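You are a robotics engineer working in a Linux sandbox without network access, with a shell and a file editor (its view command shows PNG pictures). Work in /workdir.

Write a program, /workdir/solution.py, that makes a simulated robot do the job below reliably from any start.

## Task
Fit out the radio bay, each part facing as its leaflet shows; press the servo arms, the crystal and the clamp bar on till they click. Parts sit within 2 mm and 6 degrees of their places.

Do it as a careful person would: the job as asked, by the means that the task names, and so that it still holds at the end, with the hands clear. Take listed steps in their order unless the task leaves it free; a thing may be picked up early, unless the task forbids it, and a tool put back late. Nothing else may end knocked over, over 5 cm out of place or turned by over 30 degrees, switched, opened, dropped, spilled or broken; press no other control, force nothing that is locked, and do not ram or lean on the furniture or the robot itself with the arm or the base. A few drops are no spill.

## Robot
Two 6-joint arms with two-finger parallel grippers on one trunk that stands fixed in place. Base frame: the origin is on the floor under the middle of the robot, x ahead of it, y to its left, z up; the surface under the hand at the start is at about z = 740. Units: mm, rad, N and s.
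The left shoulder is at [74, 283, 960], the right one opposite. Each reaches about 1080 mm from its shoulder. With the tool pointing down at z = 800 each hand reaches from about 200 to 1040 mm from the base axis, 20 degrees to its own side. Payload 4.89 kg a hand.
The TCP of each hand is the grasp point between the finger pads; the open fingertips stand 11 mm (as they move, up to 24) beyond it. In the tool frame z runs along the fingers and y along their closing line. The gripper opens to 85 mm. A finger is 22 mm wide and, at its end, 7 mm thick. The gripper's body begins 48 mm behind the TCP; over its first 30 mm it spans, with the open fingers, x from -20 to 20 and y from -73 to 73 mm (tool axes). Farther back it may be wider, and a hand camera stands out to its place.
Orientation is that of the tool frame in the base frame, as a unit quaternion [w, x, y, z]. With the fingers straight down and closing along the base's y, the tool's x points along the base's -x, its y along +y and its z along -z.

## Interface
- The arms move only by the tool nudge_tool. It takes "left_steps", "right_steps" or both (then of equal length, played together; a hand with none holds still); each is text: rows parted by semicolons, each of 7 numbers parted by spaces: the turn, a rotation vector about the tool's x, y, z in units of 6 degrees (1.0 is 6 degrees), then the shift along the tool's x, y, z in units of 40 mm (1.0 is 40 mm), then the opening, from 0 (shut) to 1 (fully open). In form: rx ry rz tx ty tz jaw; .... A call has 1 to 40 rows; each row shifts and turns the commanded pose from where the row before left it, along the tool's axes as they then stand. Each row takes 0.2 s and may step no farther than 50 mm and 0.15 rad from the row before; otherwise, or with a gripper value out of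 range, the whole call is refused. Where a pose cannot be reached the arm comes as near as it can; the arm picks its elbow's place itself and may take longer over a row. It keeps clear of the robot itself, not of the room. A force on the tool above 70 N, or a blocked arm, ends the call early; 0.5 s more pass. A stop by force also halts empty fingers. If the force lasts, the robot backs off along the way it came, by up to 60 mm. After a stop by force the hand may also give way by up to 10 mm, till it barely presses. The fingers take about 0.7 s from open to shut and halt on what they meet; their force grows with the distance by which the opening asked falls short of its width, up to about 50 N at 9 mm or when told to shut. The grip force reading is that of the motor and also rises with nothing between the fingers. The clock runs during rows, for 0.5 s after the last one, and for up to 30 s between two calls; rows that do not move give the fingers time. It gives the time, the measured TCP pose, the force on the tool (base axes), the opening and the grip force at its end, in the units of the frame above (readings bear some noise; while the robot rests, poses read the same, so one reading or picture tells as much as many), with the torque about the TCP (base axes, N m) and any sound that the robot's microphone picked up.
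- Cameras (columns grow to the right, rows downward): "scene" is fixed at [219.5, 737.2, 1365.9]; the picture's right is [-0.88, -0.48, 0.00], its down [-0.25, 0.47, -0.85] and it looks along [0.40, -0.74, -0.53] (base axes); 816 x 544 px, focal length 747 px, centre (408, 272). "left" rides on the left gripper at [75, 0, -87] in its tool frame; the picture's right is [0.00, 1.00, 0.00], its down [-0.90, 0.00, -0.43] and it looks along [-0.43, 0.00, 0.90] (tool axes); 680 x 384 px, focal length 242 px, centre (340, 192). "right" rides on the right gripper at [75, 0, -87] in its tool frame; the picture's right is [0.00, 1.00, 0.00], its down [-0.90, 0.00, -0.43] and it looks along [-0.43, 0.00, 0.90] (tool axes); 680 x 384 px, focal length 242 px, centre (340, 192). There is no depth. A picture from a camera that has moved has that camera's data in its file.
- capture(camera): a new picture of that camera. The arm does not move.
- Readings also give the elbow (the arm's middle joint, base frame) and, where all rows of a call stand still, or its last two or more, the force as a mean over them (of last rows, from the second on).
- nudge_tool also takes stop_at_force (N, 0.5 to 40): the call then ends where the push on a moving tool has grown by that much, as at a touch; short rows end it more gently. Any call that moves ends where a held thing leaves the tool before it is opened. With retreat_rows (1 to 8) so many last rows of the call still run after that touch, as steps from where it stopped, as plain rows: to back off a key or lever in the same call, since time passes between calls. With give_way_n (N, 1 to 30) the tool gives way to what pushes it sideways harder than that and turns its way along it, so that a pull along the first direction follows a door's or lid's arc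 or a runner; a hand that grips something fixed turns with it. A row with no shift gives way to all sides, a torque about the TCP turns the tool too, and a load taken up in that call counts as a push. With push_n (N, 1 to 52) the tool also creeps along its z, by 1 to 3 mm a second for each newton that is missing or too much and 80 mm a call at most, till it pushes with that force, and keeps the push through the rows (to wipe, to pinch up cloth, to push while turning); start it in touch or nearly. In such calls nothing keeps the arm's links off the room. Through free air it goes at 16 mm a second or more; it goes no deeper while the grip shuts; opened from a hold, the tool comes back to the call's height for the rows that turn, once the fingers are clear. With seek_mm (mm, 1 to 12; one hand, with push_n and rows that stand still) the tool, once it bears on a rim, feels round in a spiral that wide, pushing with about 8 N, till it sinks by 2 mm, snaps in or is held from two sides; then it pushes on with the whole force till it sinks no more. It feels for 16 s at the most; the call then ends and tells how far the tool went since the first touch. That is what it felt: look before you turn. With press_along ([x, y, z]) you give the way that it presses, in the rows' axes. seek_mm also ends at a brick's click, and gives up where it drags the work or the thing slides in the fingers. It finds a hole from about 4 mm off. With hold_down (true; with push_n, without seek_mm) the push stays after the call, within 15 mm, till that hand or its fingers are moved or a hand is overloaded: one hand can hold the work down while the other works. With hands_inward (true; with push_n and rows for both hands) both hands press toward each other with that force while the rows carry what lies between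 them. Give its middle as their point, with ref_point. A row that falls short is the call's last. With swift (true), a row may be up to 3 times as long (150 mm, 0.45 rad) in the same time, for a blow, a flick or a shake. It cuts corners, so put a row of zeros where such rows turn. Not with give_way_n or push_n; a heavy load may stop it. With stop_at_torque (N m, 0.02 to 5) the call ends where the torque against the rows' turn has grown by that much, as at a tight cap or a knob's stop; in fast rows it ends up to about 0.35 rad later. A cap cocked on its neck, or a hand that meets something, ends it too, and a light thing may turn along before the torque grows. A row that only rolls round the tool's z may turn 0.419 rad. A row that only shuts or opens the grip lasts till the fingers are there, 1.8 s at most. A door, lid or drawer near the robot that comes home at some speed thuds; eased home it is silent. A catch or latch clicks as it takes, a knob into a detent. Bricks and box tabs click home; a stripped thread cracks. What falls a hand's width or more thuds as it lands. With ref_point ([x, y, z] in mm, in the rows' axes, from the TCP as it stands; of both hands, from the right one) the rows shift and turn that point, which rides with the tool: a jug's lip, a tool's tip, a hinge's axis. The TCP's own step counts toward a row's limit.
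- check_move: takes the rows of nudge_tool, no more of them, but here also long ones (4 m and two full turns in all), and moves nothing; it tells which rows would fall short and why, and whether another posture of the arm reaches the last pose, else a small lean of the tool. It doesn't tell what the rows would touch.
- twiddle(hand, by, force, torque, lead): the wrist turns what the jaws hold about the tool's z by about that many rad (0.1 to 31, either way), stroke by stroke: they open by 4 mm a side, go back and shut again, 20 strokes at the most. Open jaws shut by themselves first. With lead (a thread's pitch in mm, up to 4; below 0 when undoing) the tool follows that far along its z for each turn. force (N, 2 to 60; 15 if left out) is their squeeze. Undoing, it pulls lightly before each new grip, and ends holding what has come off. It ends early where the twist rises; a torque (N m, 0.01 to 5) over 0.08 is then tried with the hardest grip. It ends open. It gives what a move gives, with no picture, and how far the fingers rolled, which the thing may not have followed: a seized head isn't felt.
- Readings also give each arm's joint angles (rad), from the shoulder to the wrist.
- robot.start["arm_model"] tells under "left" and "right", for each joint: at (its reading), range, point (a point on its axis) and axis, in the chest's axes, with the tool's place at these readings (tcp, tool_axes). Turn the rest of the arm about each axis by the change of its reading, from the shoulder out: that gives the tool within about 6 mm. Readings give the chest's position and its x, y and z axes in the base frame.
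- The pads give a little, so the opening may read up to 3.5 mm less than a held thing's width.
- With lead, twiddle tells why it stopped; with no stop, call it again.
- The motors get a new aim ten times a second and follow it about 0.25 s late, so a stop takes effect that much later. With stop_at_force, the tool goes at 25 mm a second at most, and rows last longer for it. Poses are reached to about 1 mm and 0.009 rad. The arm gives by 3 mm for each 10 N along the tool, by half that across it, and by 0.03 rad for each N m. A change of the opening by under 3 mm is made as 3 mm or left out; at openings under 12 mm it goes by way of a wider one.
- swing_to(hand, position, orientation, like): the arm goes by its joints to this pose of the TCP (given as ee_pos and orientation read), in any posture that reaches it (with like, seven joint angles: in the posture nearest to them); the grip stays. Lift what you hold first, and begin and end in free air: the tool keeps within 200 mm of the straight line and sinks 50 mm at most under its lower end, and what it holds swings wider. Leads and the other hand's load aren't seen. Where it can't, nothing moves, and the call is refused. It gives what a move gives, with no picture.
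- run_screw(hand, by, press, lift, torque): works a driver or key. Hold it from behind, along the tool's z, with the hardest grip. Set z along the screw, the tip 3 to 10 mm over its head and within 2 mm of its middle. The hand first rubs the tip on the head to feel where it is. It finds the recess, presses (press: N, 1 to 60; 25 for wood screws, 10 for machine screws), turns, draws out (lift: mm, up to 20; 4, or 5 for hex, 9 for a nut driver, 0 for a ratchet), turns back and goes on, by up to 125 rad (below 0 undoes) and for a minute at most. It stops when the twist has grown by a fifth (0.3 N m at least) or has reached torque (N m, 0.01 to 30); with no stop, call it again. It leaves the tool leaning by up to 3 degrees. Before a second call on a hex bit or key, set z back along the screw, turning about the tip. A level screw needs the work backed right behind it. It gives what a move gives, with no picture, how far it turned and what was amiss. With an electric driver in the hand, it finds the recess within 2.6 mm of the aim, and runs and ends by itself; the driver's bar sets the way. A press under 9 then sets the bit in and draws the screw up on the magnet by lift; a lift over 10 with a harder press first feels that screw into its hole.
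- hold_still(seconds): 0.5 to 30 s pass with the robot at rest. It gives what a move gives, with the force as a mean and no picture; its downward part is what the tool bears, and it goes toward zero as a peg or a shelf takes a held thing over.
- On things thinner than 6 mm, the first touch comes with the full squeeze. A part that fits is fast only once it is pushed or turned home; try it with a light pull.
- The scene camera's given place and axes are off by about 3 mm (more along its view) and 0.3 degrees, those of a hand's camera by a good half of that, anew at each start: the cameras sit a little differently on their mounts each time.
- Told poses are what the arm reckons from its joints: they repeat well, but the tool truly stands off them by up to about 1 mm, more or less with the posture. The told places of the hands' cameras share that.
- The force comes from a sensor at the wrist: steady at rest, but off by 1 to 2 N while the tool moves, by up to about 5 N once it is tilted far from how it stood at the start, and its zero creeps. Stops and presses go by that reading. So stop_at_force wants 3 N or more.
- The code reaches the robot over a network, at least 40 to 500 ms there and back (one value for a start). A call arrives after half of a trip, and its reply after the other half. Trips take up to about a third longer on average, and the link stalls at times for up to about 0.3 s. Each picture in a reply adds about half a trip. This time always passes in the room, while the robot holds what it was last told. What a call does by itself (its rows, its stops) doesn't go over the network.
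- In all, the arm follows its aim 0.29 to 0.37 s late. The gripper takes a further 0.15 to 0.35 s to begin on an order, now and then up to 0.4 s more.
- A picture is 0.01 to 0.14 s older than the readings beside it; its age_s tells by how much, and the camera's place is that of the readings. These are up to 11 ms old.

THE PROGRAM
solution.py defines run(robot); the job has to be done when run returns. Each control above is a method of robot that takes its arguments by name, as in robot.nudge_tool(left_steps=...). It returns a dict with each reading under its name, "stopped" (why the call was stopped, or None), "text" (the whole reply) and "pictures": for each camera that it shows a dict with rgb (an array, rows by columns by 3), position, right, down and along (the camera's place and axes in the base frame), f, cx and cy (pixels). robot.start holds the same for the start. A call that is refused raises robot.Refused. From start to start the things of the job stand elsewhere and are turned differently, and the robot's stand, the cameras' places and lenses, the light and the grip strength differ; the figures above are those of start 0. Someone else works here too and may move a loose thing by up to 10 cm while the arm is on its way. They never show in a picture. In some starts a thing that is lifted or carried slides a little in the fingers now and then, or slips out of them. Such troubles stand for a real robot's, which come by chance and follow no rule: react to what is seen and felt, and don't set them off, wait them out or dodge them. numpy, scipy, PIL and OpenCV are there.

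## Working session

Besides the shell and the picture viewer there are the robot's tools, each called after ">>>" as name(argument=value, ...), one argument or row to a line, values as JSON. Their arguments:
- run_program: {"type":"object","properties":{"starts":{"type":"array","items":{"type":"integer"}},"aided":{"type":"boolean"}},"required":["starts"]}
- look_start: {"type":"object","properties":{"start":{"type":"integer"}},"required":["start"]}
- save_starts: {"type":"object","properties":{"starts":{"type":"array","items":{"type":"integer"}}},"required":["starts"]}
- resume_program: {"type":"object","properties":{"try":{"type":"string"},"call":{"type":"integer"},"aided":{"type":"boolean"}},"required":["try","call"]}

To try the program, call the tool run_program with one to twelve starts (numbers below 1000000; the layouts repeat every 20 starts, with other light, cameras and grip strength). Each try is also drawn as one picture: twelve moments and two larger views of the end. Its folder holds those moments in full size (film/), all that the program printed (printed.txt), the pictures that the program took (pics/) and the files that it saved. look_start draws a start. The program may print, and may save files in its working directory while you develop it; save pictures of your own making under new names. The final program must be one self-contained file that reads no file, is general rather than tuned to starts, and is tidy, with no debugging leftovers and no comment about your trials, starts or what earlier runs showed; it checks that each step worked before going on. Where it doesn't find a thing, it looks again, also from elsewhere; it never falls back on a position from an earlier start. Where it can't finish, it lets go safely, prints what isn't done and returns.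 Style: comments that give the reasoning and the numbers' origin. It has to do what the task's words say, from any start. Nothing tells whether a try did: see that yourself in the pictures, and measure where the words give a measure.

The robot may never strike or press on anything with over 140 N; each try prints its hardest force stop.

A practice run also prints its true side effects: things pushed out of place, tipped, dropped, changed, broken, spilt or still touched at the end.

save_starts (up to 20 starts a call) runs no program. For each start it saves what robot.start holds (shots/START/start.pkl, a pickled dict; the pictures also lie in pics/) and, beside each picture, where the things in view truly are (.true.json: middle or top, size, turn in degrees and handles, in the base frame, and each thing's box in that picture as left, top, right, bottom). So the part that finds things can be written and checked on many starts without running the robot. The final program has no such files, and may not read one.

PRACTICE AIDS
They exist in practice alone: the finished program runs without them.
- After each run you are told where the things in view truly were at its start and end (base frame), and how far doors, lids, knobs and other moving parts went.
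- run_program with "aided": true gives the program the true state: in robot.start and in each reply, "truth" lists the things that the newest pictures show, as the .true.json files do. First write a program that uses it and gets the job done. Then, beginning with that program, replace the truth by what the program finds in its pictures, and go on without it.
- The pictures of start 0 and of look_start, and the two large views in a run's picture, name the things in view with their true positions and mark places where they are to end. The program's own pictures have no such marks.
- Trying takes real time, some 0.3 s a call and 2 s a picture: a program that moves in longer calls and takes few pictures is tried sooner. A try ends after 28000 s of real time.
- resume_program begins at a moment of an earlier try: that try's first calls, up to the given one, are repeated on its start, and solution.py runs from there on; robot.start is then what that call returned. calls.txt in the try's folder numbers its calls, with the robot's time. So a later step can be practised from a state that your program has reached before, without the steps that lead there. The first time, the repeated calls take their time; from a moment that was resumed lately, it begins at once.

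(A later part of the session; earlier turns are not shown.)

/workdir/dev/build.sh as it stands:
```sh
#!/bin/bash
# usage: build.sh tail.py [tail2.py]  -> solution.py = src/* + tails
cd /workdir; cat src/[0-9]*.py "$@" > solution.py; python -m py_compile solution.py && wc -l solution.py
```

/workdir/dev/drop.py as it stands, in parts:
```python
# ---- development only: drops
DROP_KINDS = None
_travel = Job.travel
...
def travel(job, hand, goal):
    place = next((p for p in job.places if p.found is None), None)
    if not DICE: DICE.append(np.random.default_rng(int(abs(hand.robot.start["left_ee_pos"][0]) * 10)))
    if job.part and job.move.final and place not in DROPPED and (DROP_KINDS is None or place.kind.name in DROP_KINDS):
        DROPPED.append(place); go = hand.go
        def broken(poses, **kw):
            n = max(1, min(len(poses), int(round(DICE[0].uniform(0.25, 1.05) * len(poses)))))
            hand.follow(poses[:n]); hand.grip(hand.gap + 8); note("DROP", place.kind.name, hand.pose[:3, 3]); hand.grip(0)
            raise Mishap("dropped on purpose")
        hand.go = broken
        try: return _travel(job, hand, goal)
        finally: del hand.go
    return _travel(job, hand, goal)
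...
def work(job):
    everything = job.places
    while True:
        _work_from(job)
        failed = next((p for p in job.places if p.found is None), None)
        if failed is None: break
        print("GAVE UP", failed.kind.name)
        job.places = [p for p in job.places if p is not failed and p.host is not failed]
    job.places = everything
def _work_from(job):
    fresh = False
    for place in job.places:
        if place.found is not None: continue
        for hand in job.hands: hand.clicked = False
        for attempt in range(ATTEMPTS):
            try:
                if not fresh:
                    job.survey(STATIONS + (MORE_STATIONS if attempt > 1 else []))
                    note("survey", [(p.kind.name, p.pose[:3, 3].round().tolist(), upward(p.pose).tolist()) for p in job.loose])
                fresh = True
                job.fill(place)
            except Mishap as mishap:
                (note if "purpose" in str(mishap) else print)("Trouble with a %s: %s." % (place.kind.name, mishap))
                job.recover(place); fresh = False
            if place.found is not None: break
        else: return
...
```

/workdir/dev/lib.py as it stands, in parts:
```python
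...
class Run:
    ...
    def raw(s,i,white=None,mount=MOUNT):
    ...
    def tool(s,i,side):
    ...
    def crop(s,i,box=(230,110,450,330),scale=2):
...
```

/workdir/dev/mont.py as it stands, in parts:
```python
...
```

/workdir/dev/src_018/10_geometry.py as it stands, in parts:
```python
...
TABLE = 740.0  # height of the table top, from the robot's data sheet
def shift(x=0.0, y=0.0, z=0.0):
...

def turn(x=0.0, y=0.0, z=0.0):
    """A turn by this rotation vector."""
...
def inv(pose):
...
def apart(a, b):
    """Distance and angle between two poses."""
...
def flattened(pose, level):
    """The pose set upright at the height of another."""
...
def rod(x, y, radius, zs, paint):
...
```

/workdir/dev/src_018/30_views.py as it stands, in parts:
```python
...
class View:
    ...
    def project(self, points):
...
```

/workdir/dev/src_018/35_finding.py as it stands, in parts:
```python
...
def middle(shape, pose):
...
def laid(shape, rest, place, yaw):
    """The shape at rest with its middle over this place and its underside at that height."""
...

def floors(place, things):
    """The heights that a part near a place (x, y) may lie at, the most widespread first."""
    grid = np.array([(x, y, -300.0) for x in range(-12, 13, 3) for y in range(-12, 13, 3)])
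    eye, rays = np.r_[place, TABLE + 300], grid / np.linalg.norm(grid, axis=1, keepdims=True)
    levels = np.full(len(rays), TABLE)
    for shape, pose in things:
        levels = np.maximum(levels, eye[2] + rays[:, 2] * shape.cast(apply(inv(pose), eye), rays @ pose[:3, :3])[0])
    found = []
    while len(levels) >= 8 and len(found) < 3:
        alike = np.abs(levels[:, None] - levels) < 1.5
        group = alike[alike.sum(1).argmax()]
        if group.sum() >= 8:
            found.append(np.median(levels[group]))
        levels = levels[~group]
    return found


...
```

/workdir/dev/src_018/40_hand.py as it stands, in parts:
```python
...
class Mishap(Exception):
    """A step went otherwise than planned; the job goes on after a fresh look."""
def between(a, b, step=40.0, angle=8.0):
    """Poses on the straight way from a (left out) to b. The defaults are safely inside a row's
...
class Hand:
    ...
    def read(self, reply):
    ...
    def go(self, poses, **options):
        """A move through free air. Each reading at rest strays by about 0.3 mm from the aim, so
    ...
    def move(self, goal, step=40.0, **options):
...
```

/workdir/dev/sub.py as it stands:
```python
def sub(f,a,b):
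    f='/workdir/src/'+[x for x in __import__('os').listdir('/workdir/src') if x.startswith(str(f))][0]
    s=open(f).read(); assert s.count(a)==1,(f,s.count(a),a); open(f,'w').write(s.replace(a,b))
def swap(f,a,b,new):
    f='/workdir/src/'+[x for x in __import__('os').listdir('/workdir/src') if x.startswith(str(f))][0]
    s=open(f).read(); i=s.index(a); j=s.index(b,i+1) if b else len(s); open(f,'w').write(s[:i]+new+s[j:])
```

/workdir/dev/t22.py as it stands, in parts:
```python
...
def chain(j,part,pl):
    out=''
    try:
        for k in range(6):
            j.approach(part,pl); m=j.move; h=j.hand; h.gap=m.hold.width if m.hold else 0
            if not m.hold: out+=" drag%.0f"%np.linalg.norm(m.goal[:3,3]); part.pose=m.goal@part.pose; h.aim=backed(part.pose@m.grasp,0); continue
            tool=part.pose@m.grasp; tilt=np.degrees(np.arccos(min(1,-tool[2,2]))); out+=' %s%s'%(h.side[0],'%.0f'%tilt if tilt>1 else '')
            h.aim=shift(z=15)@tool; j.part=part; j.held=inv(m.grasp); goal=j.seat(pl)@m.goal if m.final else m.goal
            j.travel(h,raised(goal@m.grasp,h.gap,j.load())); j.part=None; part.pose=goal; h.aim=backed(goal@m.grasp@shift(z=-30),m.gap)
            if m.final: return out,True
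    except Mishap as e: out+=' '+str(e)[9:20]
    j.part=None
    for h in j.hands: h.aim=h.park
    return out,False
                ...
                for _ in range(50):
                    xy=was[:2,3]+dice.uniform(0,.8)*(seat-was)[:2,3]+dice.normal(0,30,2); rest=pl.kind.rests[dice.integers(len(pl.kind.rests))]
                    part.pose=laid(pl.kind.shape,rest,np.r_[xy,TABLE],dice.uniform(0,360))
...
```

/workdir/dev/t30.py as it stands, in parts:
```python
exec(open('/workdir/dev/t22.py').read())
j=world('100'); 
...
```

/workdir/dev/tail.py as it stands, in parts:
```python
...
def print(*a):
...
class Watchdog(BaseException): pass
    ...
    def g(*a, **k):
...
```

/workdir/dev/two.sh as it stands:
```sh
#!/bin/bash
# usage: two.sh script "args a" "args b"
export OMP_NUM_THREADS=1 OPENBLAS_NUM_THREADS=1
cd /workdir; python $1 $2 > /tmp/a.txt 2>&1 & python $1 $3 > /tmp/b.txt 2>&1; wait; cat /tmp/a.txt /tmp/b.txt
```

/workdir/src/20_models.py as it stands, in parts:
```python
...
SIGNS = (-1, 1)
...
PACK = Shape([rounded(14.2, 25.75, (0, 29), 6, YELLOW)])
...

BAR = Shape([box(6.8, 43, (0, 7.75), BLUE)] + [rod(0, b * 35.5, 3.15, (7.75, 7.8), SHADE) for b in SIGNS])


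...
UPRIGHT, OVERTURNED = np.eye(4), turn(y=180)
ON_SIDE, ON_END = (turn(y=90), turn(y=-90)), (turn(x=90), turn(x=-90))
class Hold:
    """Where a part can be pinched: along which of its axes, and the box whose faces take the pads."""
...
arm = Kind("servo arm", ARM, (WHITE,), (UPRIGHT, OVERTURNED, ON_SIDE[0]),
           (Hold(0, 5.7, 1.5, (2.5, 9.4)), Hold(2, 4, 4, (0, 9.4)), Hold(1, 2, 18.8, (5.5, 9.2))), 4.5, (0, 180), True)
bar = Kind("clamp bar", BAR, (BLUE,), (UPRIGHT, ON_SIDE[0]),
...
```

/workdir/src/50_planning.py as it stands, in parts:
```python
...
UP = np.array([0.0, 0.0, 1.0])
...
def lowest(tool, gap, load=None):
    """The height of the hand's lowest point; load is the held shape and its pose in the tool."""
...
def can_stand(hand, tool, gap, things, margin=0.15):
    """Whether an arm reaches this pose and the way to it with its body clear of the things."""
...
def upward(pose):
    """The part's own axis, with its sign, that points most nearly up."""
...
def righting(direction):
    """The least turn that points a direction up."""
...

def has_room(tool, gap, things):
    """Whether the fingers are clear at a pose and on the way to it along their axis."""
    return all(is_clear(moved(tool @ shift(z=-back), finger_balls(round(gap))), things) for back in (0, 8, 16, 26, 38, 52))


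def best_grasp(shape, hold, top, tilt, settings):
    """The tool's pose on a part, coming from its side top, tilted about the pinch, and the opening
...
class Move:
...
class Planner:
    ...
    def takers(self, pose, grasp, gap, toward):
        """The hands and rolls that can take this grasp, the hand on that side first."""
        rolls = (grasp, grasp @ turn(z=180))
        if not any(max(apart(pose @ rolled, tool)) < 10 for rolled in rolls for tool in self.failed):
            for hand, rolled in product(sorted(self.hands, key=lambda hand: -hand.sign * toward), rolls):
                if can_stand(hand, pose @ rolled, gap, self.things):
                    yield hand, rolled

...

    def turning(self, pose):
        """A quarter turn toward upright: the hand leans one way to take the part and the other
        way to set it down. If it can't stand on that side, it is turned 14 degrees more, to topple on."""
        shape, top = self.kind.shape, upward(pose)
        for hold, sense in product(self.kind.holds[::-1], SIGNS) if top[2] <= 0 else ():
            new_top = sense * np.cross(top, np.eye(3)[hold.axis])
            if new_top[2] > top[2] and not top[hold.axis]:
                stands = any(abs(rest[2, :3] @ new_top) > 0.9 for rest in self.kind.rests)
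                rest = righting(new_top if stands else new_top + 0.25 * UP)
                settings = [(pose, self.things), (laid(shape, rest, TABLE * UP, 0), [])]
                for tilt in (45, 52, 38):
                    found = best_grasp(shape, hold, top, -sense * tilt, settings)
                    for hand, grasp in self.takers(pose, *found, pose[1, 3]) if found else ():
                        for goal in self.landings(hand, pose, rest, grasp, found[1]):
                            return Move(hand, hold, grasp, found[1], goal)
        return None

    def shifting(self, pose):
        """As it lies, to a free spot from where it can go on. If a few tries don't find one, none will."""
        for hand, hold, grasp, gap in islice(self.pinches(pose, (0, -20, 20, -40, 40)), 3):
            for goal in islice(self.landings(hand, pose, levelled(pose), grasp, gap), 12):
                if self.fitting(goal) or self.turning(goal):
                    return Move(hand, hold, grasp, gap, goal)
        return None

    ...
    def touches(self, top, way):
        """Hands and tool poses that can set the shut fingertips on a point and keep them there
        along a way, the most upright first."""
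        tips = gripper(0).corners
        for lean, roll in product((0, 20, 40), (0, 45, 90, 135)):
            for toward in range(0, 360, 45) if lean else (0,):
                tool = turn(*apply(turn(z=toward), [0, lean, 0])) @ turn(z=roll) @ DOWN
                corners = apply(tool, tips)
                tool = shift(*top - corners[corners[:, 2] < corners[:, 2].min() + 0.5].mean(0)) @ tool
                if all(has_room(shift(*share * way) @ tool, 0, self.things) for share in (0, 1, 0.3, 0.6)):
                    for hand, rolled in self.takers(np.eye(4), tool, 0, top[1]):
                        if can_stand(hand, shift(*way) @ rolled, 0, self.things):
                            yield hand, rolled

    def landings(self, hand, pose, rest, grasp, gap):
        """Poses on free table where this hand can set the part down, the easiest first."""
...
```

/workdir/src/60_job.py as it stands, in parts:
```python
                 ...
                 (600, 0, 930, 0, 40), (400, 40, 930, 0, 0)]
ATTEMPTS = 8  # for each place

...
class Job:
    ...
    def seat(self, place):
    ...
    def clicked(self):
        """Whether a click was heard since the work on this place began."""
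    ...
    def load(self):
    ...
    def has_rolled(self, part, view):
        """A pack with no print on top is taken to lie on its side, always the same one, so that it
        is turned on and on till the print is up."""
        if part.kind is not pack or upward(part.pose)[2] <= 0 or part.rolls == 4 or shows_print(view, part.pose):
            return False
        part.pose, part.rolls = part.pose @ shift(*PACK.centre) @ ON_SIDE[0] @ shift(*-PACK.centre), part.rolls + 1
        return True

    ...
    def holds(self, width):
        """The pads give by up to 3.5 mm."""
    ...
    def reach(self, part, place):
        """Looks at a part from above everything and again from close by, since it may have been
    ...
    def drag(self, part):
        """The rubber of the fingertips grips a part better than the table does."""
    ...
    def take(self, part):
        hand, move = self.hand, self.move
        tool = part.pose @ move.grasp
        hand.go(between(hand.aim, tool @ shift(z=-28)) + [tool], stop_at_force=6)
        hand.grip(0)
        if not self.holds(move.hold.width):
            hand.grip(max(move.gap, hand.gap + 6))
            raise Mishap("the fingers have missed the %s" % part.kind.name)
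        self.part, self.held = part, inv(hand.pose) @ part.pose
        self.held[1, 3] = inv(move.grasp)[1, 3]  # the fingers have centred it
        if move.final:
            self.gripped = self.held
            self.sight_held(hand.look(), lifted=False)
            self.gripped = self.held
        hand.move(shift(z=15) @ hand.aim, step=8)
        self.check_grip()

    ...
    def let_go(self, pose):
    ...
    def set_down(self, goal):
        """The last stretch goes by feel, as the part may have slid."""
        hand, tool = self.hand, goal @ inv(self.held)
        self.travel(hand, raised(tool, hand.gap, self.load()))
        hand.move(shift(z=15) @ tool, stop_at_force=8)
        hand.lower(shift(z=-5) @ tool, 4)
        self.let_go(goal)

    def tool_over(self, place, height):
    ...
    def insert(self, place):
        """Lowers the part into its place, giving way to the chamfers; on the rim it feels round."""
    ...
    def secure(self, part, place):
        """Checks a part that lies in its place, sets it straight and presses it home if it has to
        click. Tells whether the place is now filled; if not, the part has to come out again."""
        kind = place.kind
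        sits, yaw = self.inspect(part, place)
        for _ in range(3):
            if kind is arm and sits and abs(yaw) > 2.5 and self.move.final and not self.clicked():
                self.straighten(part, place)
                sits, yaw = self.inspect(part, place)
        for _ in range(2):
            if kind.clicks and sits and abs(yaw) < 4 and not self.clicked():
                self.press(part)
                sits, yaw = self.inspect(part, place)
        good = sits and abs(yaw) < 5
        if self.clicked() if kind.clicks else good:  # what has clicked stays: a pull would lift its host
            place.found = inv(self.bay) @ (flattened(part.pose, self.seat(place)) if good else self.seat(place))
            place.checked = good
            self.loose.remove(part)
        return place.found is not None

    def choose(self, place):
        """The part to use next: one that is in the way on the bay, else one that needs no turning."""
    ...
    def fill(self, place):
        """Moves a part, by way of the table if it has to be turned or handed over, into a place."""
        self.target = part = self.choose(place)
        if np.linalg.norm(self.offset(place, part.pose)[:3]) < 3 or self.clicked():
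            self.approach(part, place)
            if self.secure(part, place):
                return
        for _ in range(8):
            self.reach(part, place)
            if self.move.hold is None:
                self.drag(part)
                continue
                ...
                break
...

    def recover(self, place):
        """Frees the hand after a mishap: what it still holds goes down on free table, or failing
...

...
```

```bash
cd /workdir; export OMP_NUM_THREADS=1 OPENBLAS_NUM_THREADS=1; cat > /tmp/t.py <<'E'
exec(open('/workdir/dev/lib.py').read())
for d in sorted(glob.glob('runs/01[4-9]_*/snap.pkl')):
    r=Run(d.split('/')[1]); S=pickle.load(open(d,'rb'))
    for i in sorted(S):
        if S[i]['by'] in('reach','take') and i+3<len(r.log) and r.log[i+1][1].get('stop_at_force')==6 and S[i]['move'] and r.log[i+2][0]=='nudge_tool':
            side=r.log[i][1]['camera']; h=r.tool(i+1,side); g=r.tool(i+2,side); h0=r.tool(i,side); low=lowest(h.pose,h.gap)+.9-740
            if low<3.3: print(d[5:17],i,side[0],'w',S[i]['move']['width'],'low %.1f'%low,'tilt %.0f'%np.degrees(np.arccos(-h.pose[2,2])),'dFz %.1f'%(h.force-h0.force)[2],'gripped %.1f gap %.1f'%((g.force-h0.force)[2],g.gap))
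E
python /tmp/t.py
```

```text
014_start204 273 r w 13.2 low 1.1 tilt 0 dFz 0.5 gripped 0.3 gap 13.6
014_start204 285 r w 13.2 low 2.2 tilt 45 dFz 0.0 gripped 0.1 gap 13.6
014_start207 183 l w 13.2 low 1.4 tilt 0 dFz -0.2 gripped -0.3 gap 13.6
014_start207 195 l w 13.2 low 2.2 tilt 45 dFz -0.1 gripped 1.3 gap 13.6
014_start207 232 l w 13.2 low 2.2 tilt 45 dFz 1.8 gripped 1.5 gap 13.6
014_start211 164 l w 13.2 low 2.0 tilt 45 dFz 1.1 gripped 1.6 gap 13.6
014_start212 336 l w 13.2 low 2.3 tilt 0 dFz 0.0 gripped 0.2 gap 13.6
014_start212 348 l w 13.2 low 1.8 tilt 45 dFz 0.2 gripped 1.4 gap 13.6
014_start213 176 r w 13.2 low 1.8 tilt 45 dFz -0.4 gripped 0.4 gap 13.6
015_start214 243 r w 13.2 low 2.6 tilt 45 dFz 2.3 gripped 3.0 gap 13.6
015_start215 247 r w 13.2 low 1.8 tilt 45 dFz 0.8 gripped 1.0 gap 13.6
015_start216 175 l w 13.2 low 2.5 tilt 45 dFz 2.2 gripped 3.3 gap 13.7
015_start217 176 l w 13.2 low 1.3 tilt 0 dFz -0.3 gripped 0.0 gap 13.7
015_start217 189 r w 13.2 low 1.9 tilt 38 dFz 2.2 gripped 3.6 gap 13.7
015_start218 201 l w 13.2 low 2.1 tilt 45 dFz 2.0 gripped 1.7 gap 13.5
015_start219 177 l w 13.2 low 2.3 tilt 45 dFz 4.1 gripped 3.6 gap 13.6
016_start221 418 r w 37.6 low 2.2 tilt 15 dFz 0.4 gripped 4.6 gap 11.1
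016_start221 464 r w 37.6 low 2.6 tilt 43 dFz -0.1 gripped 4.6 gap 24.8
016_start221 512 r w 37.6 low 3.1 tilt 42 dFz 0.0 gripped 5.1 gap 10.8
018_start227 190 l w 40.0 low 2.9 tilt 0 dFz 0.4 gripped 0.8 gap 40.0
018_start227 793 l w 13.2 low 1.1 tilt 0 dFz 0.7 gripped 0.9 gap 13.6
018_start227 805 l w 13.2 low 2.0 tilt 45 dFz 1.6 gripped 0.9 gap 13.6
018_start227 901 l w 51.5 low 3.2 tilt 45 dFz 0.0 gripped -0.3 gap 52.0
018_start230 162 r w 37.2 low 2.6 tilt 0 dFz 0.0 gripped 0.1 gap 36.8
018_start230 370 l w 37.6 low 2.1 tilt 52 dFz -0.3 gripped 5.6 gap 0.0
018_start230 415 r w 37.6 low 2.0 tilt 52 dFz 0.0 gripped 6.6 gap 0.0
018_start230 463 r w 37.6 low 1.8 tilt 52 dFz 2.2 gripped -0.3 gap 0.0
018_start230 508 l w 9.4 low 2.1 tilt 0 dFz 0.1 gripped -0.4 gap 9.1
018_start230 521 r w 37.6 low 2.5 tilt 52 dFz -0.1 gripped 4.8 gap 0.0
018_start230 730 r w 13.2 low 1.6 tilt 0 dFz 0.2 gripped 0.2 gap 13.6
018_start230 742 r w 13.2 low 1.9 tilt 45 dFz -0.3 gripped 1.0 gap 13.6
019_start231 183 l w 13.2 low 2.2 tilt 45 dFz 0.2 gripped 2.3 gap 13.6
019_start232 259 l w 13.2 low 1.8 tilt 45 dFz 0.4 gripped 0.4 gap 13.6
019_start233 189 r w 13.2 low 2.3 tilt 45 dFz 1.3 gripped 4.4 gap 13.6
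019_start234 193 r w 13.2 low 2.0 tilt 45 dFz 2.0 gripped 0.3 gap 13.7
019_start234 280 r w 51.5 low 3.2 tilt 45 dFz -0.3 gripped 2.2 gap 52.1
019_start234 298 r w 51.5 low 2.8 tilt 45 dFz 0.0 gripped 4.5 gap 52.1
019_start234 353 r w 51.5 low 3.2 tilt 45 dFz 0.4 gripped 3.4 gap 52.1
019_start235 175 r w 13.2 low 2.8 tilt 45 dFz 2.8 gripped 3.4 gap 13.7
019_start236 176 l w 13.2 low 1.8 tilt 45 dFz 1.7 gripped 2.5 gap 13.7
```

```bash
cd /workdir; export OMP_NUM_THREADS=1 OPENBLAS_NUM_THREADS=1; cat > /tmp/e.py <<'E'
exec(open('/workdir/dev/sub.py').read())
sub(60,"""        hand.go(between(hand.aim, tool @ shift(z=-28)) + [tool], stop_at_force=6)
""","""        try:
            hand.go(between(hand.aim, tool @ shift(z=-28)) + [tool], stop_at_force=6)
        except Mishap:
            if apart(hand.pose, tool)[0] > 3:  # nearer than that, a pad's corner has only met the support
                raise
""")
sub(60,"""        good = sits and abs(yaw) < 5
        if self.clicked() if kind.clicks else good:  # what has clicked stays: a pull would lift its host
            place.found = inv(self.bay) @ (flattened(part.pose, self.seat(place)) if good else self.seat(place))
            place.checked = good
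""","""        place.checked = (self.clicked() if kind.clicks else sits) and abs(yaw) < 5
        if place.checked or kind.clicks and self.clicked():  # what has clicked stays: a pull would lift its host
            place.found = inv(self.bay) @ (flattened(part.pose, self.seat(place)) if sits else self.seat(place))
""")
s=open('/workdir/dev/drop.py').read()
s=s.replace("DROP_KINDS = None","DROP_KINDS = ('servo',)\nUNTIL = 3").replace("        for hand in job.hands: hand.clicked = False\n","        job.target, job.failed = None, []\n        for hand in job.hands: hand.clicked = False\n")
s=s.replace("    everything = job.places\n","    job.places = everything = job.places[:UNTIL]\n")
open('/workdir/dev/drop.py','w').write(s)
E
python /tmp/e.py; dev/build.sh dev/tail.py dev/drop.py
```

```text
1810 solution.py
```

```bash
cd /workdir; cat > /tmp/e.py <<'E'
s=open('/workdir/dev/drop.py').read()
s=s.replace("    job.places = everything = job.places[:UNTIL]\n","    everything = job.places\n    job.todo = everything[:UNTIL]\n")
s=s.replace("        if failed is None: break\n","        if failed not in job.todo: break\n").replace("        if place.found is not None: continue\n","        if place.found is not None or place not in job.todo: continue\n")
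open('/workdir/dev/drop.py','w').write(s)
E
python /tmp/e.py; dev/build.sh dev/tail.py dev/drop.py; tail -32 solution.py
```

```text
1811 solution.py
Job.travel = travel
ATTEMPTS = 5
_work = Job.work
def work(job):
    everything = job.places
    job.todo = everything[:UNTIL]
    while True:
        _work_from(job)
        failed = next((p for p in job.places if p.found is None), None)
        if failed not in job.todo: break
        print("GAVE UP", failed.kind.name)
        job.places = [p for p in job.places if p is not failed and p.host is not failed]
    job.places = everything
def _work_from(job):
    fresh = False
    for place in job.places:
        if place.found is not None or place not in job.todo: continue
        job.target, job.failed = None, []
        for hand in job.hands: hand.clicked = False
        for attempt in range(ATTEMPTS):
            try:
                if not fresh:
                    job.survey(STATIONS + (MORE_STATIONS if attempt > 1 else []))
                    note("survey", [(p.kind.name, p.pose[:3, 3].round().tolist(), upward(p.pose).tolist()) for p in job.loose])
                fresh = True
                job.fill(place)
            except Mishap as mishap:
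                (note if "purpose" in str(mishap) else print)("Trouble with a %s: %s." % (place.kind.name, mishap))
                job.recover(place); fresh = False
            if place.found is not None: break
        else: return
Job.work = work
```

>>> run_program(
  starts=[237,238,239,240,241,242],
  aided=true,
)

```text
start 237: the program ran to its end; ended at 570 s after 231 calls; force stops 0; side effects: none; picture: runs/020_start237/film.png
truly, at the start (base frame, mm): radio bay middle [729.0, 111.0, 781.0], turned -84.0 degrees; standard servo middle [739.0, 319.0, 762.0], turned 88.0 degrees; standard servo middle [606.0, 220.0, 762.0], turned -22.0 degrees; standard servo middle [489.0, 191.0, 762.0], turned -76.0 degrees; radio receiver middle [663.0, -200.0, 750.0], turned 172.0 degrees; receiver pack middle [782.0, -106.0, 754.0], turned 170.0 degrees; servo arm middle [528.0, 109.0, 765.0], turned -97.0 degrees; servo arm middle [524.0, 74.0, 765.0], turned -97.0 degrees; servo arm middle [520.0, 39.0, 765.0], turned -97.0 degrees; receiver crystal middle [619.0, 31.0, 743.0], turned 162.0 degrees; clamp bar middle [509.0, -55.0, 762.0], turned -97.0 degrees; green scrap tray middle [650.0, -310.0, 757.0], turned -90.0 degrees; spinner cone middle [690.0, -540.0, 894.0], turned -90.0 degrees; small parts board middle [518.0, 27.0, 752.0], turned -97.0 degrees; broken propeller middle [690.0, -533.0, 859.0], turned -90.0 degrees; drive plate middle [690.0, -540.0, 850.0], turned -90.0 degrees
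truly, at the end (base frame, mm): radio bay middle [729.0, 111.0, 781.0], turned -84.0 degrees; standard servo middle [735.0, 54.0, 779.0], turned 96.0 degrees; standard servo middle [730.0, 99.0, 779.0], turned -84.0 degrees; standard servo middle [740.0, 9.0, 779.0], turned -84.0 degrees; radio receiver middle [661.0, -202.0, 750.0], turned 173.0 degrees; receiver pack middle [782.0, -106.0, 754.0], turned 170.0 degrees; servo arm middle [528.0, 109.0, 765.0], turned -97.0 degrees; servo arm middle [524.0, 74.0, 765.0], turned -97.0 degrees; servo arm middle [520.0, 39.0, 765.0], turned -97.0 degrees; receiver crystal middle [619.0, 31.0, 743.0], turned 162.0 degrees; clamp bar middle [509.0, -55.0, 762.0], turned -97.0 degrees; spinner cone middle [690.0, -540.0, 894.0], turned -90.0 degrees; broken propeller middle [690.0, -533.0, 859.0], turned -90.0 degrees; drive plate middle [690.0, -540.0, 850.0], turned -90.0 degrees; motor test stand middle [690.0, -540.0, 818.0], turned -90.0 degrees; green scrap tray middle [650.0, -311.0, 757.0], turned -90.0 degrees
#98 Trouble with a servo: the left hand was stopped: stopped in row 2 (left hand): the force on the tool
#230 Not done: servo arm, servo arm, servo arm, receiver, crystal, pack, clamp bar

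start 238: the program ran to its end; ended at 494 s after 192 calls; force stops 0; side effects: none; picture: runs/020_start238/film.png
truly, at the start (base frame, mm): radio bay middle [705.0, 107.0, 781.0], turned -90.0 degrees; standard servo middle [541.0, 332.0, 762.0], turned 84.0 degrees; standard servo middle [391.0, 121.0, 762.0], turned -19.0 degrees; standard servo middle [526.0, 225.0, 762.0], turned 153.0 degrees; radio receiver middle [679.0, -174.0, 750.0], turned 90.0 degrees; receiver pack middle [627.0, -105.0, 754.0], turned -122.0 degrees; servo arm middle [510.0, 155.0, 765.0], turned -90.0 degrees; servo arm middle [510.0, 120.0, 765.0], turned -90.0 degrees; servo arm middle [510.0, 85.0, 765.0], turned -90.0 degrees; receiver crystal middle [611.0, 19.0, 743.0], turned 9.0 degrees; clamp bar middle [510.0, -10.0, 762.0], turned -90.0 degrees; green scrap tray middle [600.0, -310.0, 757.0], turned -90.0 degrees; small parts board middle [510.0, 72.0, 752.0], turned -90.0 degrees; spinner cone middle [640.0, -540.0, 894.0], turned -90.0 degrees; broken propeller middle [640.0, -533.0, 859.0], turned -90.0 degrees; drive plate middle [640.0, -540.0, 850.0], turned -90.0 degrees
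truly, at the end (base frame, mm): radio bay middle [705.0, 107.0, 781.0], turned -90.0 degrees; standard servo middle [706.0, 95.0, 779.0], turned -90.0 degrees; standard servo middle [705.0, 50.0, 779.0], turned 90.0 degrees; standard servo middle [705.0, 5.0, 779.0], turned -90.0 degrees; radio receiver middle [679.0, -174.0, 750.0], turned 90.0 degrees; receiver pack middle [627.0, -105.0, 754.0], turned -122.0 degrees; servo arm middle [525.0, 156.0, 754.0], turned -62.0 degrees; servo arm middle [509.0, 120.0, 765.0], turned -155.0 degrees; servo arm middle [510.0, 85.0, 765.0], turned -90.0 degrees; receiver crystal middle [611.0, 19.0, 743.0], turned 9.0 degrees; clamp bar middle [510.0, -10.0, 762.0], turned -90.0 degrees; spinner cone middle [640.0, -540.0, 894.0], turned -90.0 degrees; broken propeller middle [640.0, -533.0, 859.0], turned -90.0 degrees; drive plate middle [640.0, -540.0, 850.0], turned -90.0 degrees; motor test stand middle [640.0, -540.0, 818.0], turned -90.0 degrees; green scrap tray middle [600.0, -310.0, 757.0], turned -90.0 degrees
#191 Not done: servo arm, servo arm, servo arm, receiver, crystal, pack, clamp bar

start 239: the program ran to its end; ended at 526 s after 178 calls; force stops 0; side effects: none; picture: runs/020_start239/film.png
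truly, at the start (base frame, mm): radio bay middle [678.0, -94.0, 781.0], turned -95.0 degrees; standard servo middle [746.0, 212.0, 762.0], turned -162.0 degrees; standard servo middle [549.0, 226.0, 762.0], turned -153.0 degrees; standard servo middle [656.0, 148.0, 762.0], turned 157.0 degrees; radio receiver middle [366.0, -193.0, 750.0], turned -102.0 degrees; receiver pack middle [486.0, -248.0, 754.0], turned -73.0 degrees; servo arm middle [506.0, -11.0, 765.0], turned -88.0 degrees; servo arm middle [507.0, -46.0, 765.0], turned -88.0 degrees; servo arm middle [509.0, -81.0, 765.0], turned -88.0 degrees; receiver crystal middle [517.0, 94.0, 743.0], turned -67.0 degrees; clamp bar middle [512.0, -176.0, 762.0], turned -88.0 degrees; green scrap tray middle [600.0, -460.0, 757.0], turned -90.0 degrees; small parts board middle [509.0, -94.0, 752.0], turned -88.0 degrees
truly, at the end (base frame, mm): radio bay middle [678.0, -94.0, 781.0], turned -95.0 degrees; standard servo middle [673.0, -151.0, 779.0], turned 85.0 degrees; standard servo middle [677.0, -106.0, 779.0], turned -95.0 degrees; standard servo middle [669.0, -195.0, 779.0], turned -95.0 degrees; radio receiver middle [366.0, -193.0, 750.0], turned -102.0 degrees; receiver pack middle [486.0, -248.0, 754.0], turned -73.0 degrees; servo arm middle [506.0, -11.0, 765.0], turned -88.0 degrees; servo arm middle [507.0, -45.0, 765.0], turned -94.0 degrees; servo arm middle [500.0, -53.0, 753.0], turned -112.0 degrees; receiver crystal middle [517.0, 94.0, 743.0], turned -67.0 degrees; clamp bar middle [512.0, -176.0, 762.0], turned -88.0 degrees; green scrap tray middle [600.0, -460.0, 757.0], turned -90.0 degrees; spinner cone middle [640.0, -690.0, 894.0], turned -90.0 degrees; broken propeller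 middle [640.0, -683.0, 859.0], turned -90.0 degrees; folded blue t-shirt middle [570.0, 643.0, 771.0], turned -89.0 degrees; drive plate middle [640.0, -690.0, 850.0], turned -90.0 degrees
#177 Not done: servo arm, servo arm, servo arm, receiver, crystal, pack, clamp bar

start 240: the program ran to its end; ended at 617 s after 219 calls; force stops 0; side effects: none; picture: runs/020_start240/film.png
truly, at the start (base frame, mm): radio bay middle [734.0, 41.0, 781.0], turned -94.0 degrees; standard servo middle [649.0, 327.0, 762.0], turned 139.0 degrees; standard servo middle [723.0, 224.0, 762.0], turned 127.0 degrees; standard servo middle [734.0, 358.0, 762.0], turned 69.0 degrees; radio receiver middle [768.0, -197.0, 750.0], turned 164.0 degrees; receiver pack middle [594.0, -80.0, 754.0], turned 112.0 degrees; servo arm middle [525.0, 161.0, 765.0], turned -75.0 degrees; servo arm middle [535.0, 127.0, 765.0], turned -75.0 degrees; servo arm middle [544.0, 93.0, 765.0], turned -75.0 degrees; receiver crystal middle [613.0, 234.0, 743.0], turned 99.0 degrees; clamp bar middle [569.0, 1.0, 762.0], turned -75.0 degrees; small parts board middle [547.0, 81.0, 752.0], turned -75.0 degrees; green scrap tray middle [650.0, -310.0, 757.0], turned -90.0 degrees; leaflet middle [936.0, 83.0, 873.0], turned -88.0 degrees; spinner cone middle [690.0, -540.0, 894.0], turned -90.0 degrees; broken propeller middle [690.0, -533.0, 859.0], turned -90.0 degrees
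truly, at the end (base frame, mm): radio bay middle [734.0, 41.0, 781.0], turned -94.0 degrees; standard servo middle [733.0, 29.0, 779.0], turned -93.0 degrees; standard servo middle [727.0, -61.0, 779.0], turned -94.0 degrees; standard servo middle [730.0, -16.0, 779.0], turned 86.0 degrees; radio receiver middle [768.0, -197.0, 750.0], turned 164.0 degrees; receiver pack middle [594.0, -80.0, 754.0], turned 112.0 degrees; servo arm middle [525.0, 161.0, 765.0], turned -75.0 degrees; servo arm middle [535.0, 127.0, 765.0], turned -75.0 degrees; servo arm middle [544.0, 93.0, 765.0], turned -75.0 degrees; receiver crystal middle [613.0, 234.0, 743.0], turned 99.0 degrees; clamp bar middle [569.0, 1.0, 762.0], turned -75.0 degrees; spinner cone middle [690.0, -540.0, 894.0], turned -90.0 degrees; broken propeller middle [690.0, -533.0, 859.0], turned -90.0 degrees; drive plate middle [690.0, -540.0, 850.0], turned -90.0 degrees; motor test stand middle [690.0, -540.0, 818.0], turned -90.0 degrees; green scrap tray middle [650.0, -310.0, 757.0], turned -90.0 degrees
#218 Not done: servo arm, servo arm, servo arm, receiver, crystal, pack, clamp bar

start 241: the program ran to its end; ended at 589 s after 236 calls; force stops 0; side effects: none; picture: runs/020_start241/film.png
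truly, at the start (base frame, mm): radio bay middle [666.0, -92.0, 781.0], turned -87.0 degrees; standard servo middle [375.0, -96.0, 762.0], turned -78.0 degrees; standard servo middle [389.0, 175.0, 762.0], turned -116.0 degrees; standard servo middle [470.0, 117.0, 762.0], turned 34.0 degrees; radio receiver middle [380.0, -162.0, 750.0], turned -47.0 degrees; receiver pack middle [532.0, -216.0, 754.0], turned 118.0 degrees; servo arm middle [520.0, 21.0, 765.0], turned -94.0 degrees; servo arm middle [517.0, -14.0, 765.0], turned -94.0 degrees; servo arm middle [515.0, -48.0, 765.0], turned -94.0 degrees; receiver crystal middle [606.0, 111.0, 743.0], turned 11.0 degrees; clamp bar middle [509.0, -143.0, 762.0], turned -94.0 degrees; small parts board middle [514.0, -61.0, 752.0], turned -94.0 degrees; leaflet middle [866.0, -22.0, 873.0], turned -94.0 degrees; green scrap tray middle [600.0, -460.0, 757.0], turned -90.0 degrees
truly, at the end (base frame, mm): radio bay middle [666.0, -92.0, 781.0], turned -87.0 degrees; standard servo middle [667.0, -104.0, 779.0], turned -87.0 degrees; standard servo middle [669.0, -149.0, 779.0], turned 93.0 degrees; standard servo middle [672.0, -194.0, 779.0], turned -86.0 degrees; radio receiver middle [380.0, -162.0, 750.0], turned -47.0 degrees; receiver pack middle [532.0, -218.0, 754.0], turned 117.0 degrees; servo arm middle [516.0, 61.0, 746.0], turned 111.0 degrees; servo arm middle [517.0, -14.0, 765.0], turned -97.0 degrees; servo arm middle [515.0, -48.0, 765.0], turned -94.0 degrees; receiver crystal middle [606.0, 111.0, 743.0], turned 11.0 degrees; clamp bar middle [512.0, -137.0, 752.0], turned -42.0 degrees; green scrap tray middle [600.0, -460.0, 757.0], turned -90.0 degrees; spinner cone middle [640.0,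 -690.0, 894.0], turned -90.0 degrees; folded blue t-shirt middle [570.0, 643.0, 771.0], turned -89.0 degrees; broken propeller middle [640.0, -683.0, 859.0], turned -90.0 degrees; drive plate middle [640.0, -690.0, 850.0], turned -90.0 degrees
#55 Trouble with a servo: the servo has slipped.
#235 Not done: servo arm, servo arm, servo arm, receiver, crystal, pack, clamp bar

start 242: the program ran to its end; ended at 509 s after 191 calls; force stops 0; side effects: none; picture: runs/020_start242/film.png
truly, at the start (base frame, mm): radio bay middle [695.0, -6.0, 781.0], turned -87.0 degrees; standard servo middle [434.0, 195.0, 762.0], turned -119.0 degrees; standard servo middle [409.0, 19.0, 762.0], turned 36.0 degrees; standard servo middle [448.0, 306.0, 762.0], turned -32.0 degrees; radio receiver middle [566.0, -142.0, 750.0], turned -107.0 degrees; receiver pack middle [469.0, -85.0, 754.0], turned -146.0 degrees; servo arm middle [536.0, 172.0, 765.0], turned -90.0 degrees; servo arm middle [536.0, 137.0, 765.0], turned -90.0 degrees; servo arm middle [536.0, 102.0, 765.0], turned -90.0 degrees; receiver crystal middle [635.0, 277.0, 743.0], turned -2.0 degrees; clamp bar middle [535.0, 7.0, 762.0], turned -90.0 degrees; small parts board middle [536.0, 90.0, 752.0], turned -90.0 degrees; green scrap tray middle [600.0, -360.0, 757.0], turned -90.0 degrees; spinner cone middle [640.0, -590.0, 894.0], turned -90.0 degrees
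truly, at the end (base frame, mm): radio bay middle [695.0, -6.0, 781.0], turned -87.0 degrees; standard servo middle [696.0, -18.0, 779.0], turned -87.0 degrees; standard servo middle [698.0, -63.0, 779.0], turned 93.0 degrees; standard servo middle [700.0, -107.0, 779.0], turned -87.0 degrees; radio receiver middle [566.0, -142.0, 750.0], turned -107.0 degrees; receiver pack middle [465.0, -86.0, 754.0], turned -148.0 degrees; servo arm middle [544.0, 152.0, 753.0], turned 114.0 degrees; servo arm middle [536.0, 137.0, 765.0], turned -90.0 degrees; servo arm middle [536.0, 102.0, 765.0], turned -90.0 degrees; receiver crystal middle [635.0, 277.0, 743.0], turned -2.0 degrees; clamp bar middle [549.0, -56.0, 747.0], turned 126.0 degrees; broken propeller middle [640.0, -583.0, 859.0], turned -90.0 degrees; green scrap tray middle [600.0, -360.0, 757.0], turned -90.0 degrees; motor test stand middle [640.0, -590.0, 818.0], turned -90.0 degrees
#190 Not done: servo arm, servo arm, servo arm, receiver, crystal, pack, clamp bar
```

```bash
cd /workdir; export OMP_NUM_THREADS=1 OPENBLAS_NUM_THREADS=1; cat > /tmp/t.py <<'E'
exec(open('/workdir/dev/lib.py').read())
ims=[]
for tag in 'start238 start239 start241 start242 start230 start227'.split():
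    r=Run(tag); seen={}
    for i,l in enumerate(r.log):
        if l[0]=='capture':
            for t in l[2].get('truth') or []:
                if t['name'] in('clamp bar','servo arm') and t['tilt']>3:
                    side,p=l[1]['camera'],l[2]['pictures'][l[1]['camera']]
                    d=np.linalg.norm(np.array(p['position'])-t['centre']); k=(t['name'],t['tilt']//10*10,tuple(np.round(np.array(t['centre'])/8)))
                    if k not in seen or d<seen[k][0]: seen[k]=(d,i,t)
    for k,(d,i,t) in seen.items():
        print(tag,i,t['name'],t['centre'],t['tilt'],'%.0f'%d)
        if t['name']=='clamp bar':
            v=r.raw(i); c=v.project(np.array(t['centre'])).astype(int); h=int(55*242/d)+5
            im=r.crop(i,(max(0,c[0]-h),max(0,c[1]-h),c[0]+h,c[1]+h),1); ims.append(cv2.resize(im,(330,330),interpolation=cv2.INTER_CUBIC))
while len(ims)%4: ims.append(ims[0]*0)
cv2.imwrite('dev/m1.png',np.vstack([np.hstack(ims[k:k+4]) for k in range(0,min(12,len(ims)),4)]))
E
python /tmp/t.py
```

```text
start238 149 servo arm [525.0, 156.0, 754.0] 90 188
start241 47 servo arm [516.0, 61.0, 746.0] 90 132
start242 113 clamp bar [541.0, -55.0, 747.0] 90 170
start242 89 servo arm [544.0, 152.0, 753.0] 180 103
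start242 177 clamp bar [549.0, -56.0, 747.0] 90 169
start230 233 servo arm [652.0, 29.0, 789.0] 180 170
start230 293 servo arm [639.0, 53.0, 756.0] 90 160
start230 722 servo arm [639.0, 52.0, 756.0] 90 158
start230 336 servo arm [600.0, 84.0, 747.0] 96 168
start230 521 servo arm [382.0, 0.0, 746.0] 90 164
start230 415 servo arm [361.0, -8.0, 746.0] 90 164
start230 463 servo arm [342.0, -6.0, 746.0] 90 164
start230 508 servo arm [330.0, 7.0, 746.0] 90 162
start230 540 servo arm [367.0, 13.0, 746.0] 90 216
start230 542 servo arm [304.0, 30.0, 746.0] 90 145
start227 265 servo arm [607.0, 35.0, 767.0] 43 174
start227 777 servo arm [603.0, 35.0, 766.0] 78 97
start227 326 servo arm [780.0, 29.0, 787.0] 180 169
start227 855 servo arm [795.0, 29.0, 787.0] 180 144
start227 987 servo arm [644.0, -247.0, 746.0] 90 252
start227 1014 clamp bar [673.0, 7.0, 749.0] 172 133
start227 1017 clamp bar [770.0, 117.0, 840.0] 175 132
start227 1019 clamp bar [770.0, 117.0, 834.0] 175 132
start227 1022 clamp bar [770.0, 117.0, 816.0] 176 133
start227 1164 clamp bar [770.0, 117.0, 816.0] 180 133
```

View /workdir/dev/m1.png

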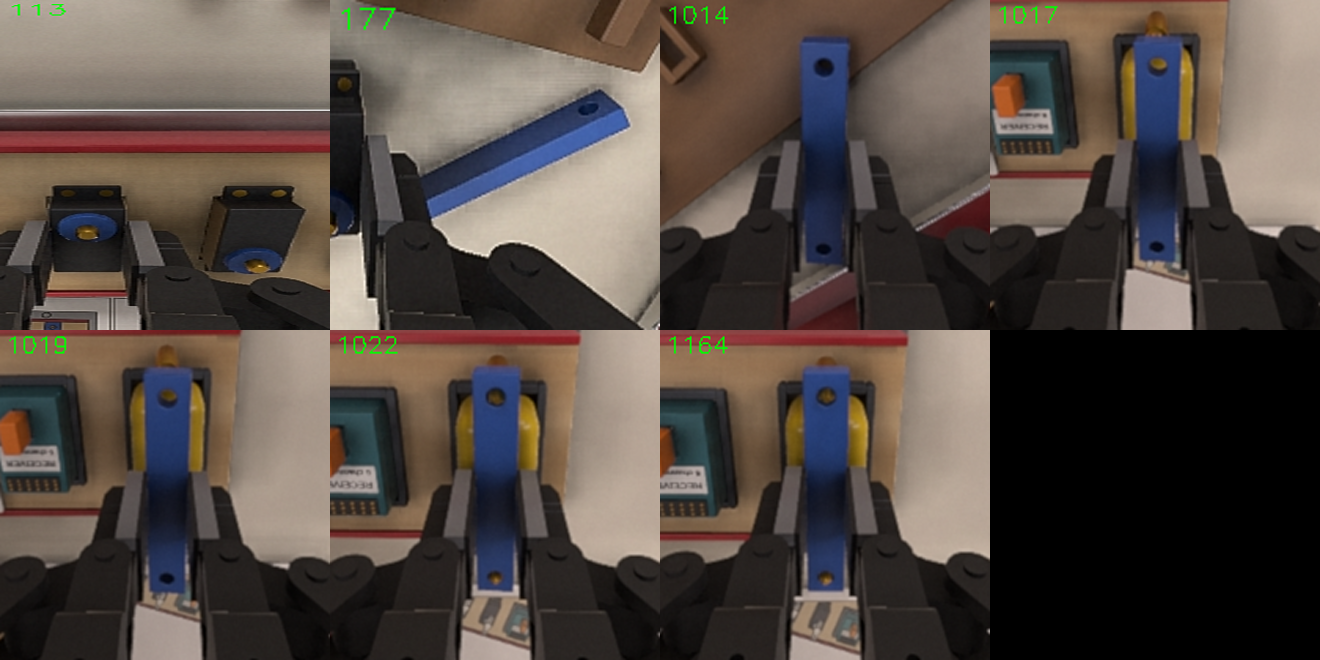

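```bash
cd /workdir; export OMP_NUM_THREADS=1 OPENBLAS_NUM_THREADS=1; cat > /tmp/e.py <<'E'
exec(open('/workdir/dev/sub.py').read())
swap(50,"    def turning(self, pose):","    def shifting(self, pose):",'''    def turning(self, pose):
        """A quarter turn toward upright, or else from a side onto an end: the hand leans one way to
        take the part and the other way to set it down. What can't stand so is set down leaning by
        14 degrees, to topple onto its underside."""
        shape, top = self.kind.shape, upward(pose)
        for hold, sense in product(self.kind.holds[::-1], SIGNS) if top[2] <= 0 else ():
            new_top = sense * np.cross(top, np.eye(3)[hold.axis])
            if not top[hold.axis] and (new_top[2] > top[2] or new_top[1]):
                stands = any(abs(rest[2, :3] @ new_top) > 0.9 for rest in self.kind.rests)
                rest = righting(new_top if stands else new_top + 0.25 * UP)
                settings = [(pose, self.things), (laid(shape, rest, TABLE * UP, 0), [])]
                for tilt in (45, 52, 38):
                    found = best_grasp(shape, hold, top, -sense * tilt, settings)
                    for hand, grasp in self.takers(pose, *found, pose[1, 3]) if found else ():
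                        for goal in self.landings(hand, pose, rest, grasp, found[1]):
                            return Move(hand, hold, grasp, found[1], goal)
        return None

''')
sub(50,"def has_room(",'''def settled(shape, pose):
    """Where a part ends that is let go on the table: if it leans on an end, it topples."""
    if np.abs(pose[2, :3]).max() > 0.99:
        return pose
    place = middle(shape, pose)[:2] - 0.75 * shape.high[1] * pose[:2, 2]
    return laid(shape, righting(pose[:3, 2]) @ pose, np.r_[place, TABLE], 0)


def has_room(''')
sub(20,"(Hold(0, 5.7, 1.5, (2.5, 9.4)), Hold(2, 4, 4, (0, 9.4)), Hold(1, 2, 18.8, (5.5, 9.2))), 4.5","(Hold(0, 5.7, 1.5, (2.5, 9.4)), Hold(2, 4, 4, (0, 9.4))), 4.5")
sub(20,"[rod(0, b * 35.5, 3.15, (7.75, 7.8), SHADE) for b in SIGNS])","""
            [rod(0, b * 35.5, 3.15, (z, z + 0.05), SHADE) for b in SIGNS for z in (-0.05, 7.75)])""")
sub(20,"BLUE)] + \n            [rod","BLUE)]\n            + [rod")
sub(60,"        self.let_go(goal)\n","        self.let_go(settled(self.part.kind.shape, goal))\n")
sub(35,'''def floors(''','''def rolled(shape, pose, angle):
    """The pose turned about the shape's own length."""
    return pose @ shift(*shape.centre) @ turn(y=angle) @ shift(*-shape.centre)


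def floors(''')
sub(60,"part.pose, part.rolls = part.pose @ shift(*PACK.centre) @ ON_SIDE[0] @ shift(*-PACK.centre), part.rolls + 1","part.pose, part.rolls = rolled(PACK, part.pose, 90), part.rolls + 1")
sub(60,"""            self.loose.remove(part)
        return""","""            self.loose.remove(part)
        elif kind is bar and sits:  # it looks the same on both faces, but clicks only the right way up
            part.pose = rolled(BAR, part.pose, 180)
        return""")
swap(60,"        for _ in range(8):\n            self.reach(part, place)","    def recover(",'''        for _ in range(10):
            self.reach(part, place)
            if self.move.hold is None:
                self.drag(part)
                continue
            self.take(part)
            if not self.move.final:
                self.set_down(self.move.goal)
                continue
            self.insert(place)
            self.let_go(self.seat(place) @ self.move.goal)
            if self.secure(part, place):
                return
            if part.pose[2, 2] > 0:
                raise Mishap("the %s isn't home" % place.kind.name)
        raise Mishap("the %s can't be brought upright" % place.kind.name)

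''')
s=open('/workdir/src/50_planning.py').read()
s=s.replace("for rolled in rolls","for roll in rolls").replace("pose @ rolled, tool","pose @ roll, tool").replace("for hand, rolled in product(sorted","for hand, roll in product(sorted").replace("can_stand(hand, pose @ rolled, gap, self.things):\n                    yield hand, rolled","can_stand(hand, pose @ roll, gap, self.things):\n                    yield hand, roll")
s=s.replace("for hand, rolled in self.takers(np.eye(4)","for hand, start in self.takers(np.eye(4)").replace("shift(*way) @ rolled, 0","shift(*way) @ start, 0").replace("yield hand, rolled","yield hand, start")
open('/workdir/src/50_planning.py','w').write(s)
s=open('/workdir/dev/t22.py').read()
s=s.replace("j.part=None; part.pose=goal;","j.part=None; part.pose=settled(part.kind.shape,goal);").replace("rest=pl.kind.rests[dice.integers(len(pl.kind.rests))]","RS=pl.kind.rests+((OVERTURNED,) if pl.kind is bar else ()); rest=RS[dice.integers(len(RS))]")
open('/workdir/dev/t22.py','w').write(s)
E
python /tmp/e.py; grep -n "rolled" src/*; grep -n -A2 "^BAR" src/20*; timeout 550 dev/two.sh dev/t22.py "100 101 102 103 rt4" "110 111 112 113 114"
```

```text
src/35_finding.py:26:def rolled(shape, pose, angle):
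src/60_job.py:177:    def has_rolled(self, part, view):
src/60_job.py:182:        part.pose, part.rolls = rolled(PACK, part.pose, 90), part.rolls + 1
src/60_job.py:278:                if self.sight_part(part, views) and not self.has_rolled(part, views[-1]):
src/60_job.py:412:            part.pose = rolled(BAR, part.pose, 180)
33:BAR = Shape([box(6.8, 43, (0, 7.75), BLUE)]
34-            + [rod(0, b * 35.5, 3.15, (z, z + 0.05), SHADE) for b in SIGNS for z in (-0.05, 7.75)])
35-
100 
    detours [np.float64(0.1), np.float64(0.1), np.float64(0.1), np.float64(0.2)] 14s
101
    slow servo arm drag12 r l45 r 3s
    slow servo arm drag70 r 2s
    slow servo arm drag70 r 2s
    slow servo arm drag70 r l45 r 3s
    FAIL clamp bar [654. -81.] up[-1  0  0] room -9: no way to t 4s
    slow clamp bar drag25 r 2s 
    detours [np.float64(0.1)] 27s
102
    slow clamp bar drag70 r45 l 2s 
    detours [np.float64(0.1), np.float64(0.1), np.float64(0.1), np.float64(0.2)] 9s
103
    slow servo arm drag70 drag70 r r45 r 8s
    FAIL clamp bar [537.   2.] up[0 0 1] room -4: no way to t 3s
    FAIL clamp bar [585.   4.] up[ 0  0 -1] room 4: drag25 drag12 drag12 drag12 drag12 drag12 9s 
    detours [np.float64(0.1), np.float64(0.1)] 38s
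rt4
    slow clamp bar drag45 r38 r 2s 
    detours [] 14s
110
    slow servo arm drag70 l 2s 
    detours [np.float64(0.1)] 12s
111 
    detours [np.float64(0.1), np.float64(0.1)] 14s
112 
    detours [np.float64(0.4)] 12s
113
    slow servo arm drag25 r 2s
    slow servo arm drag25 r45 r 2s
    slow servo arm drag70 r45 r 2s 
    detours [np.float64(0.1), np.float64(0.3), np.float64(0.1), np.float64(0.1), np.float64(0.1), np.float64(0.1), np.float64(0.1), np.float64(0.1), np.float64(0.2)] 17s
114 
    detours [np.float64(0.4), np.float64(0.4), np.float64(0.4), np.float64(0.4), np.float64(0.4)] 15s
```

```bash
cd /workdir; cat > /tmp/e.py <<'E'
s=open('/workdir/dev/drop.py').read()
s=s.replace("DROP_KINDS = ('servo',)\nUNTIL = 3","DROP_KINDS = {'servo arm': 3, 'clamp bar': 2}\nTODO = (0, 3, 9)")
s=s.replace("place not in DROPPED and (DROP_KINDS is None or place.kind.name in DROP_KINDS)","DROPPED.count(place) < DROP_KINDS.get(place.kind.name, 0)")
s=s.replace("    everything = job.places\n    job.todo = everything[:UNTIL]\n","    job.todo = [job.places[k] for k in TODO]\n    job.places = everything = job.todo + [p for p in job.places if p not in job.todo]\n")
s=s.replace("    job.places = everything\ndef","    job.places = job.todo\ndef")
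s=s.replace("ATTEMPTS = 5","ATTEMPTS = 8").replace("if attempt > 1 else","if attempt - DROPPED.count(place) > 0 else")
open('/workdir/dev/drop.py','w').write(s)
E
python /tmp/e.py; dev/build.sh dev/tail.py dev/drop.py
```

```text
1829 solution.py
```

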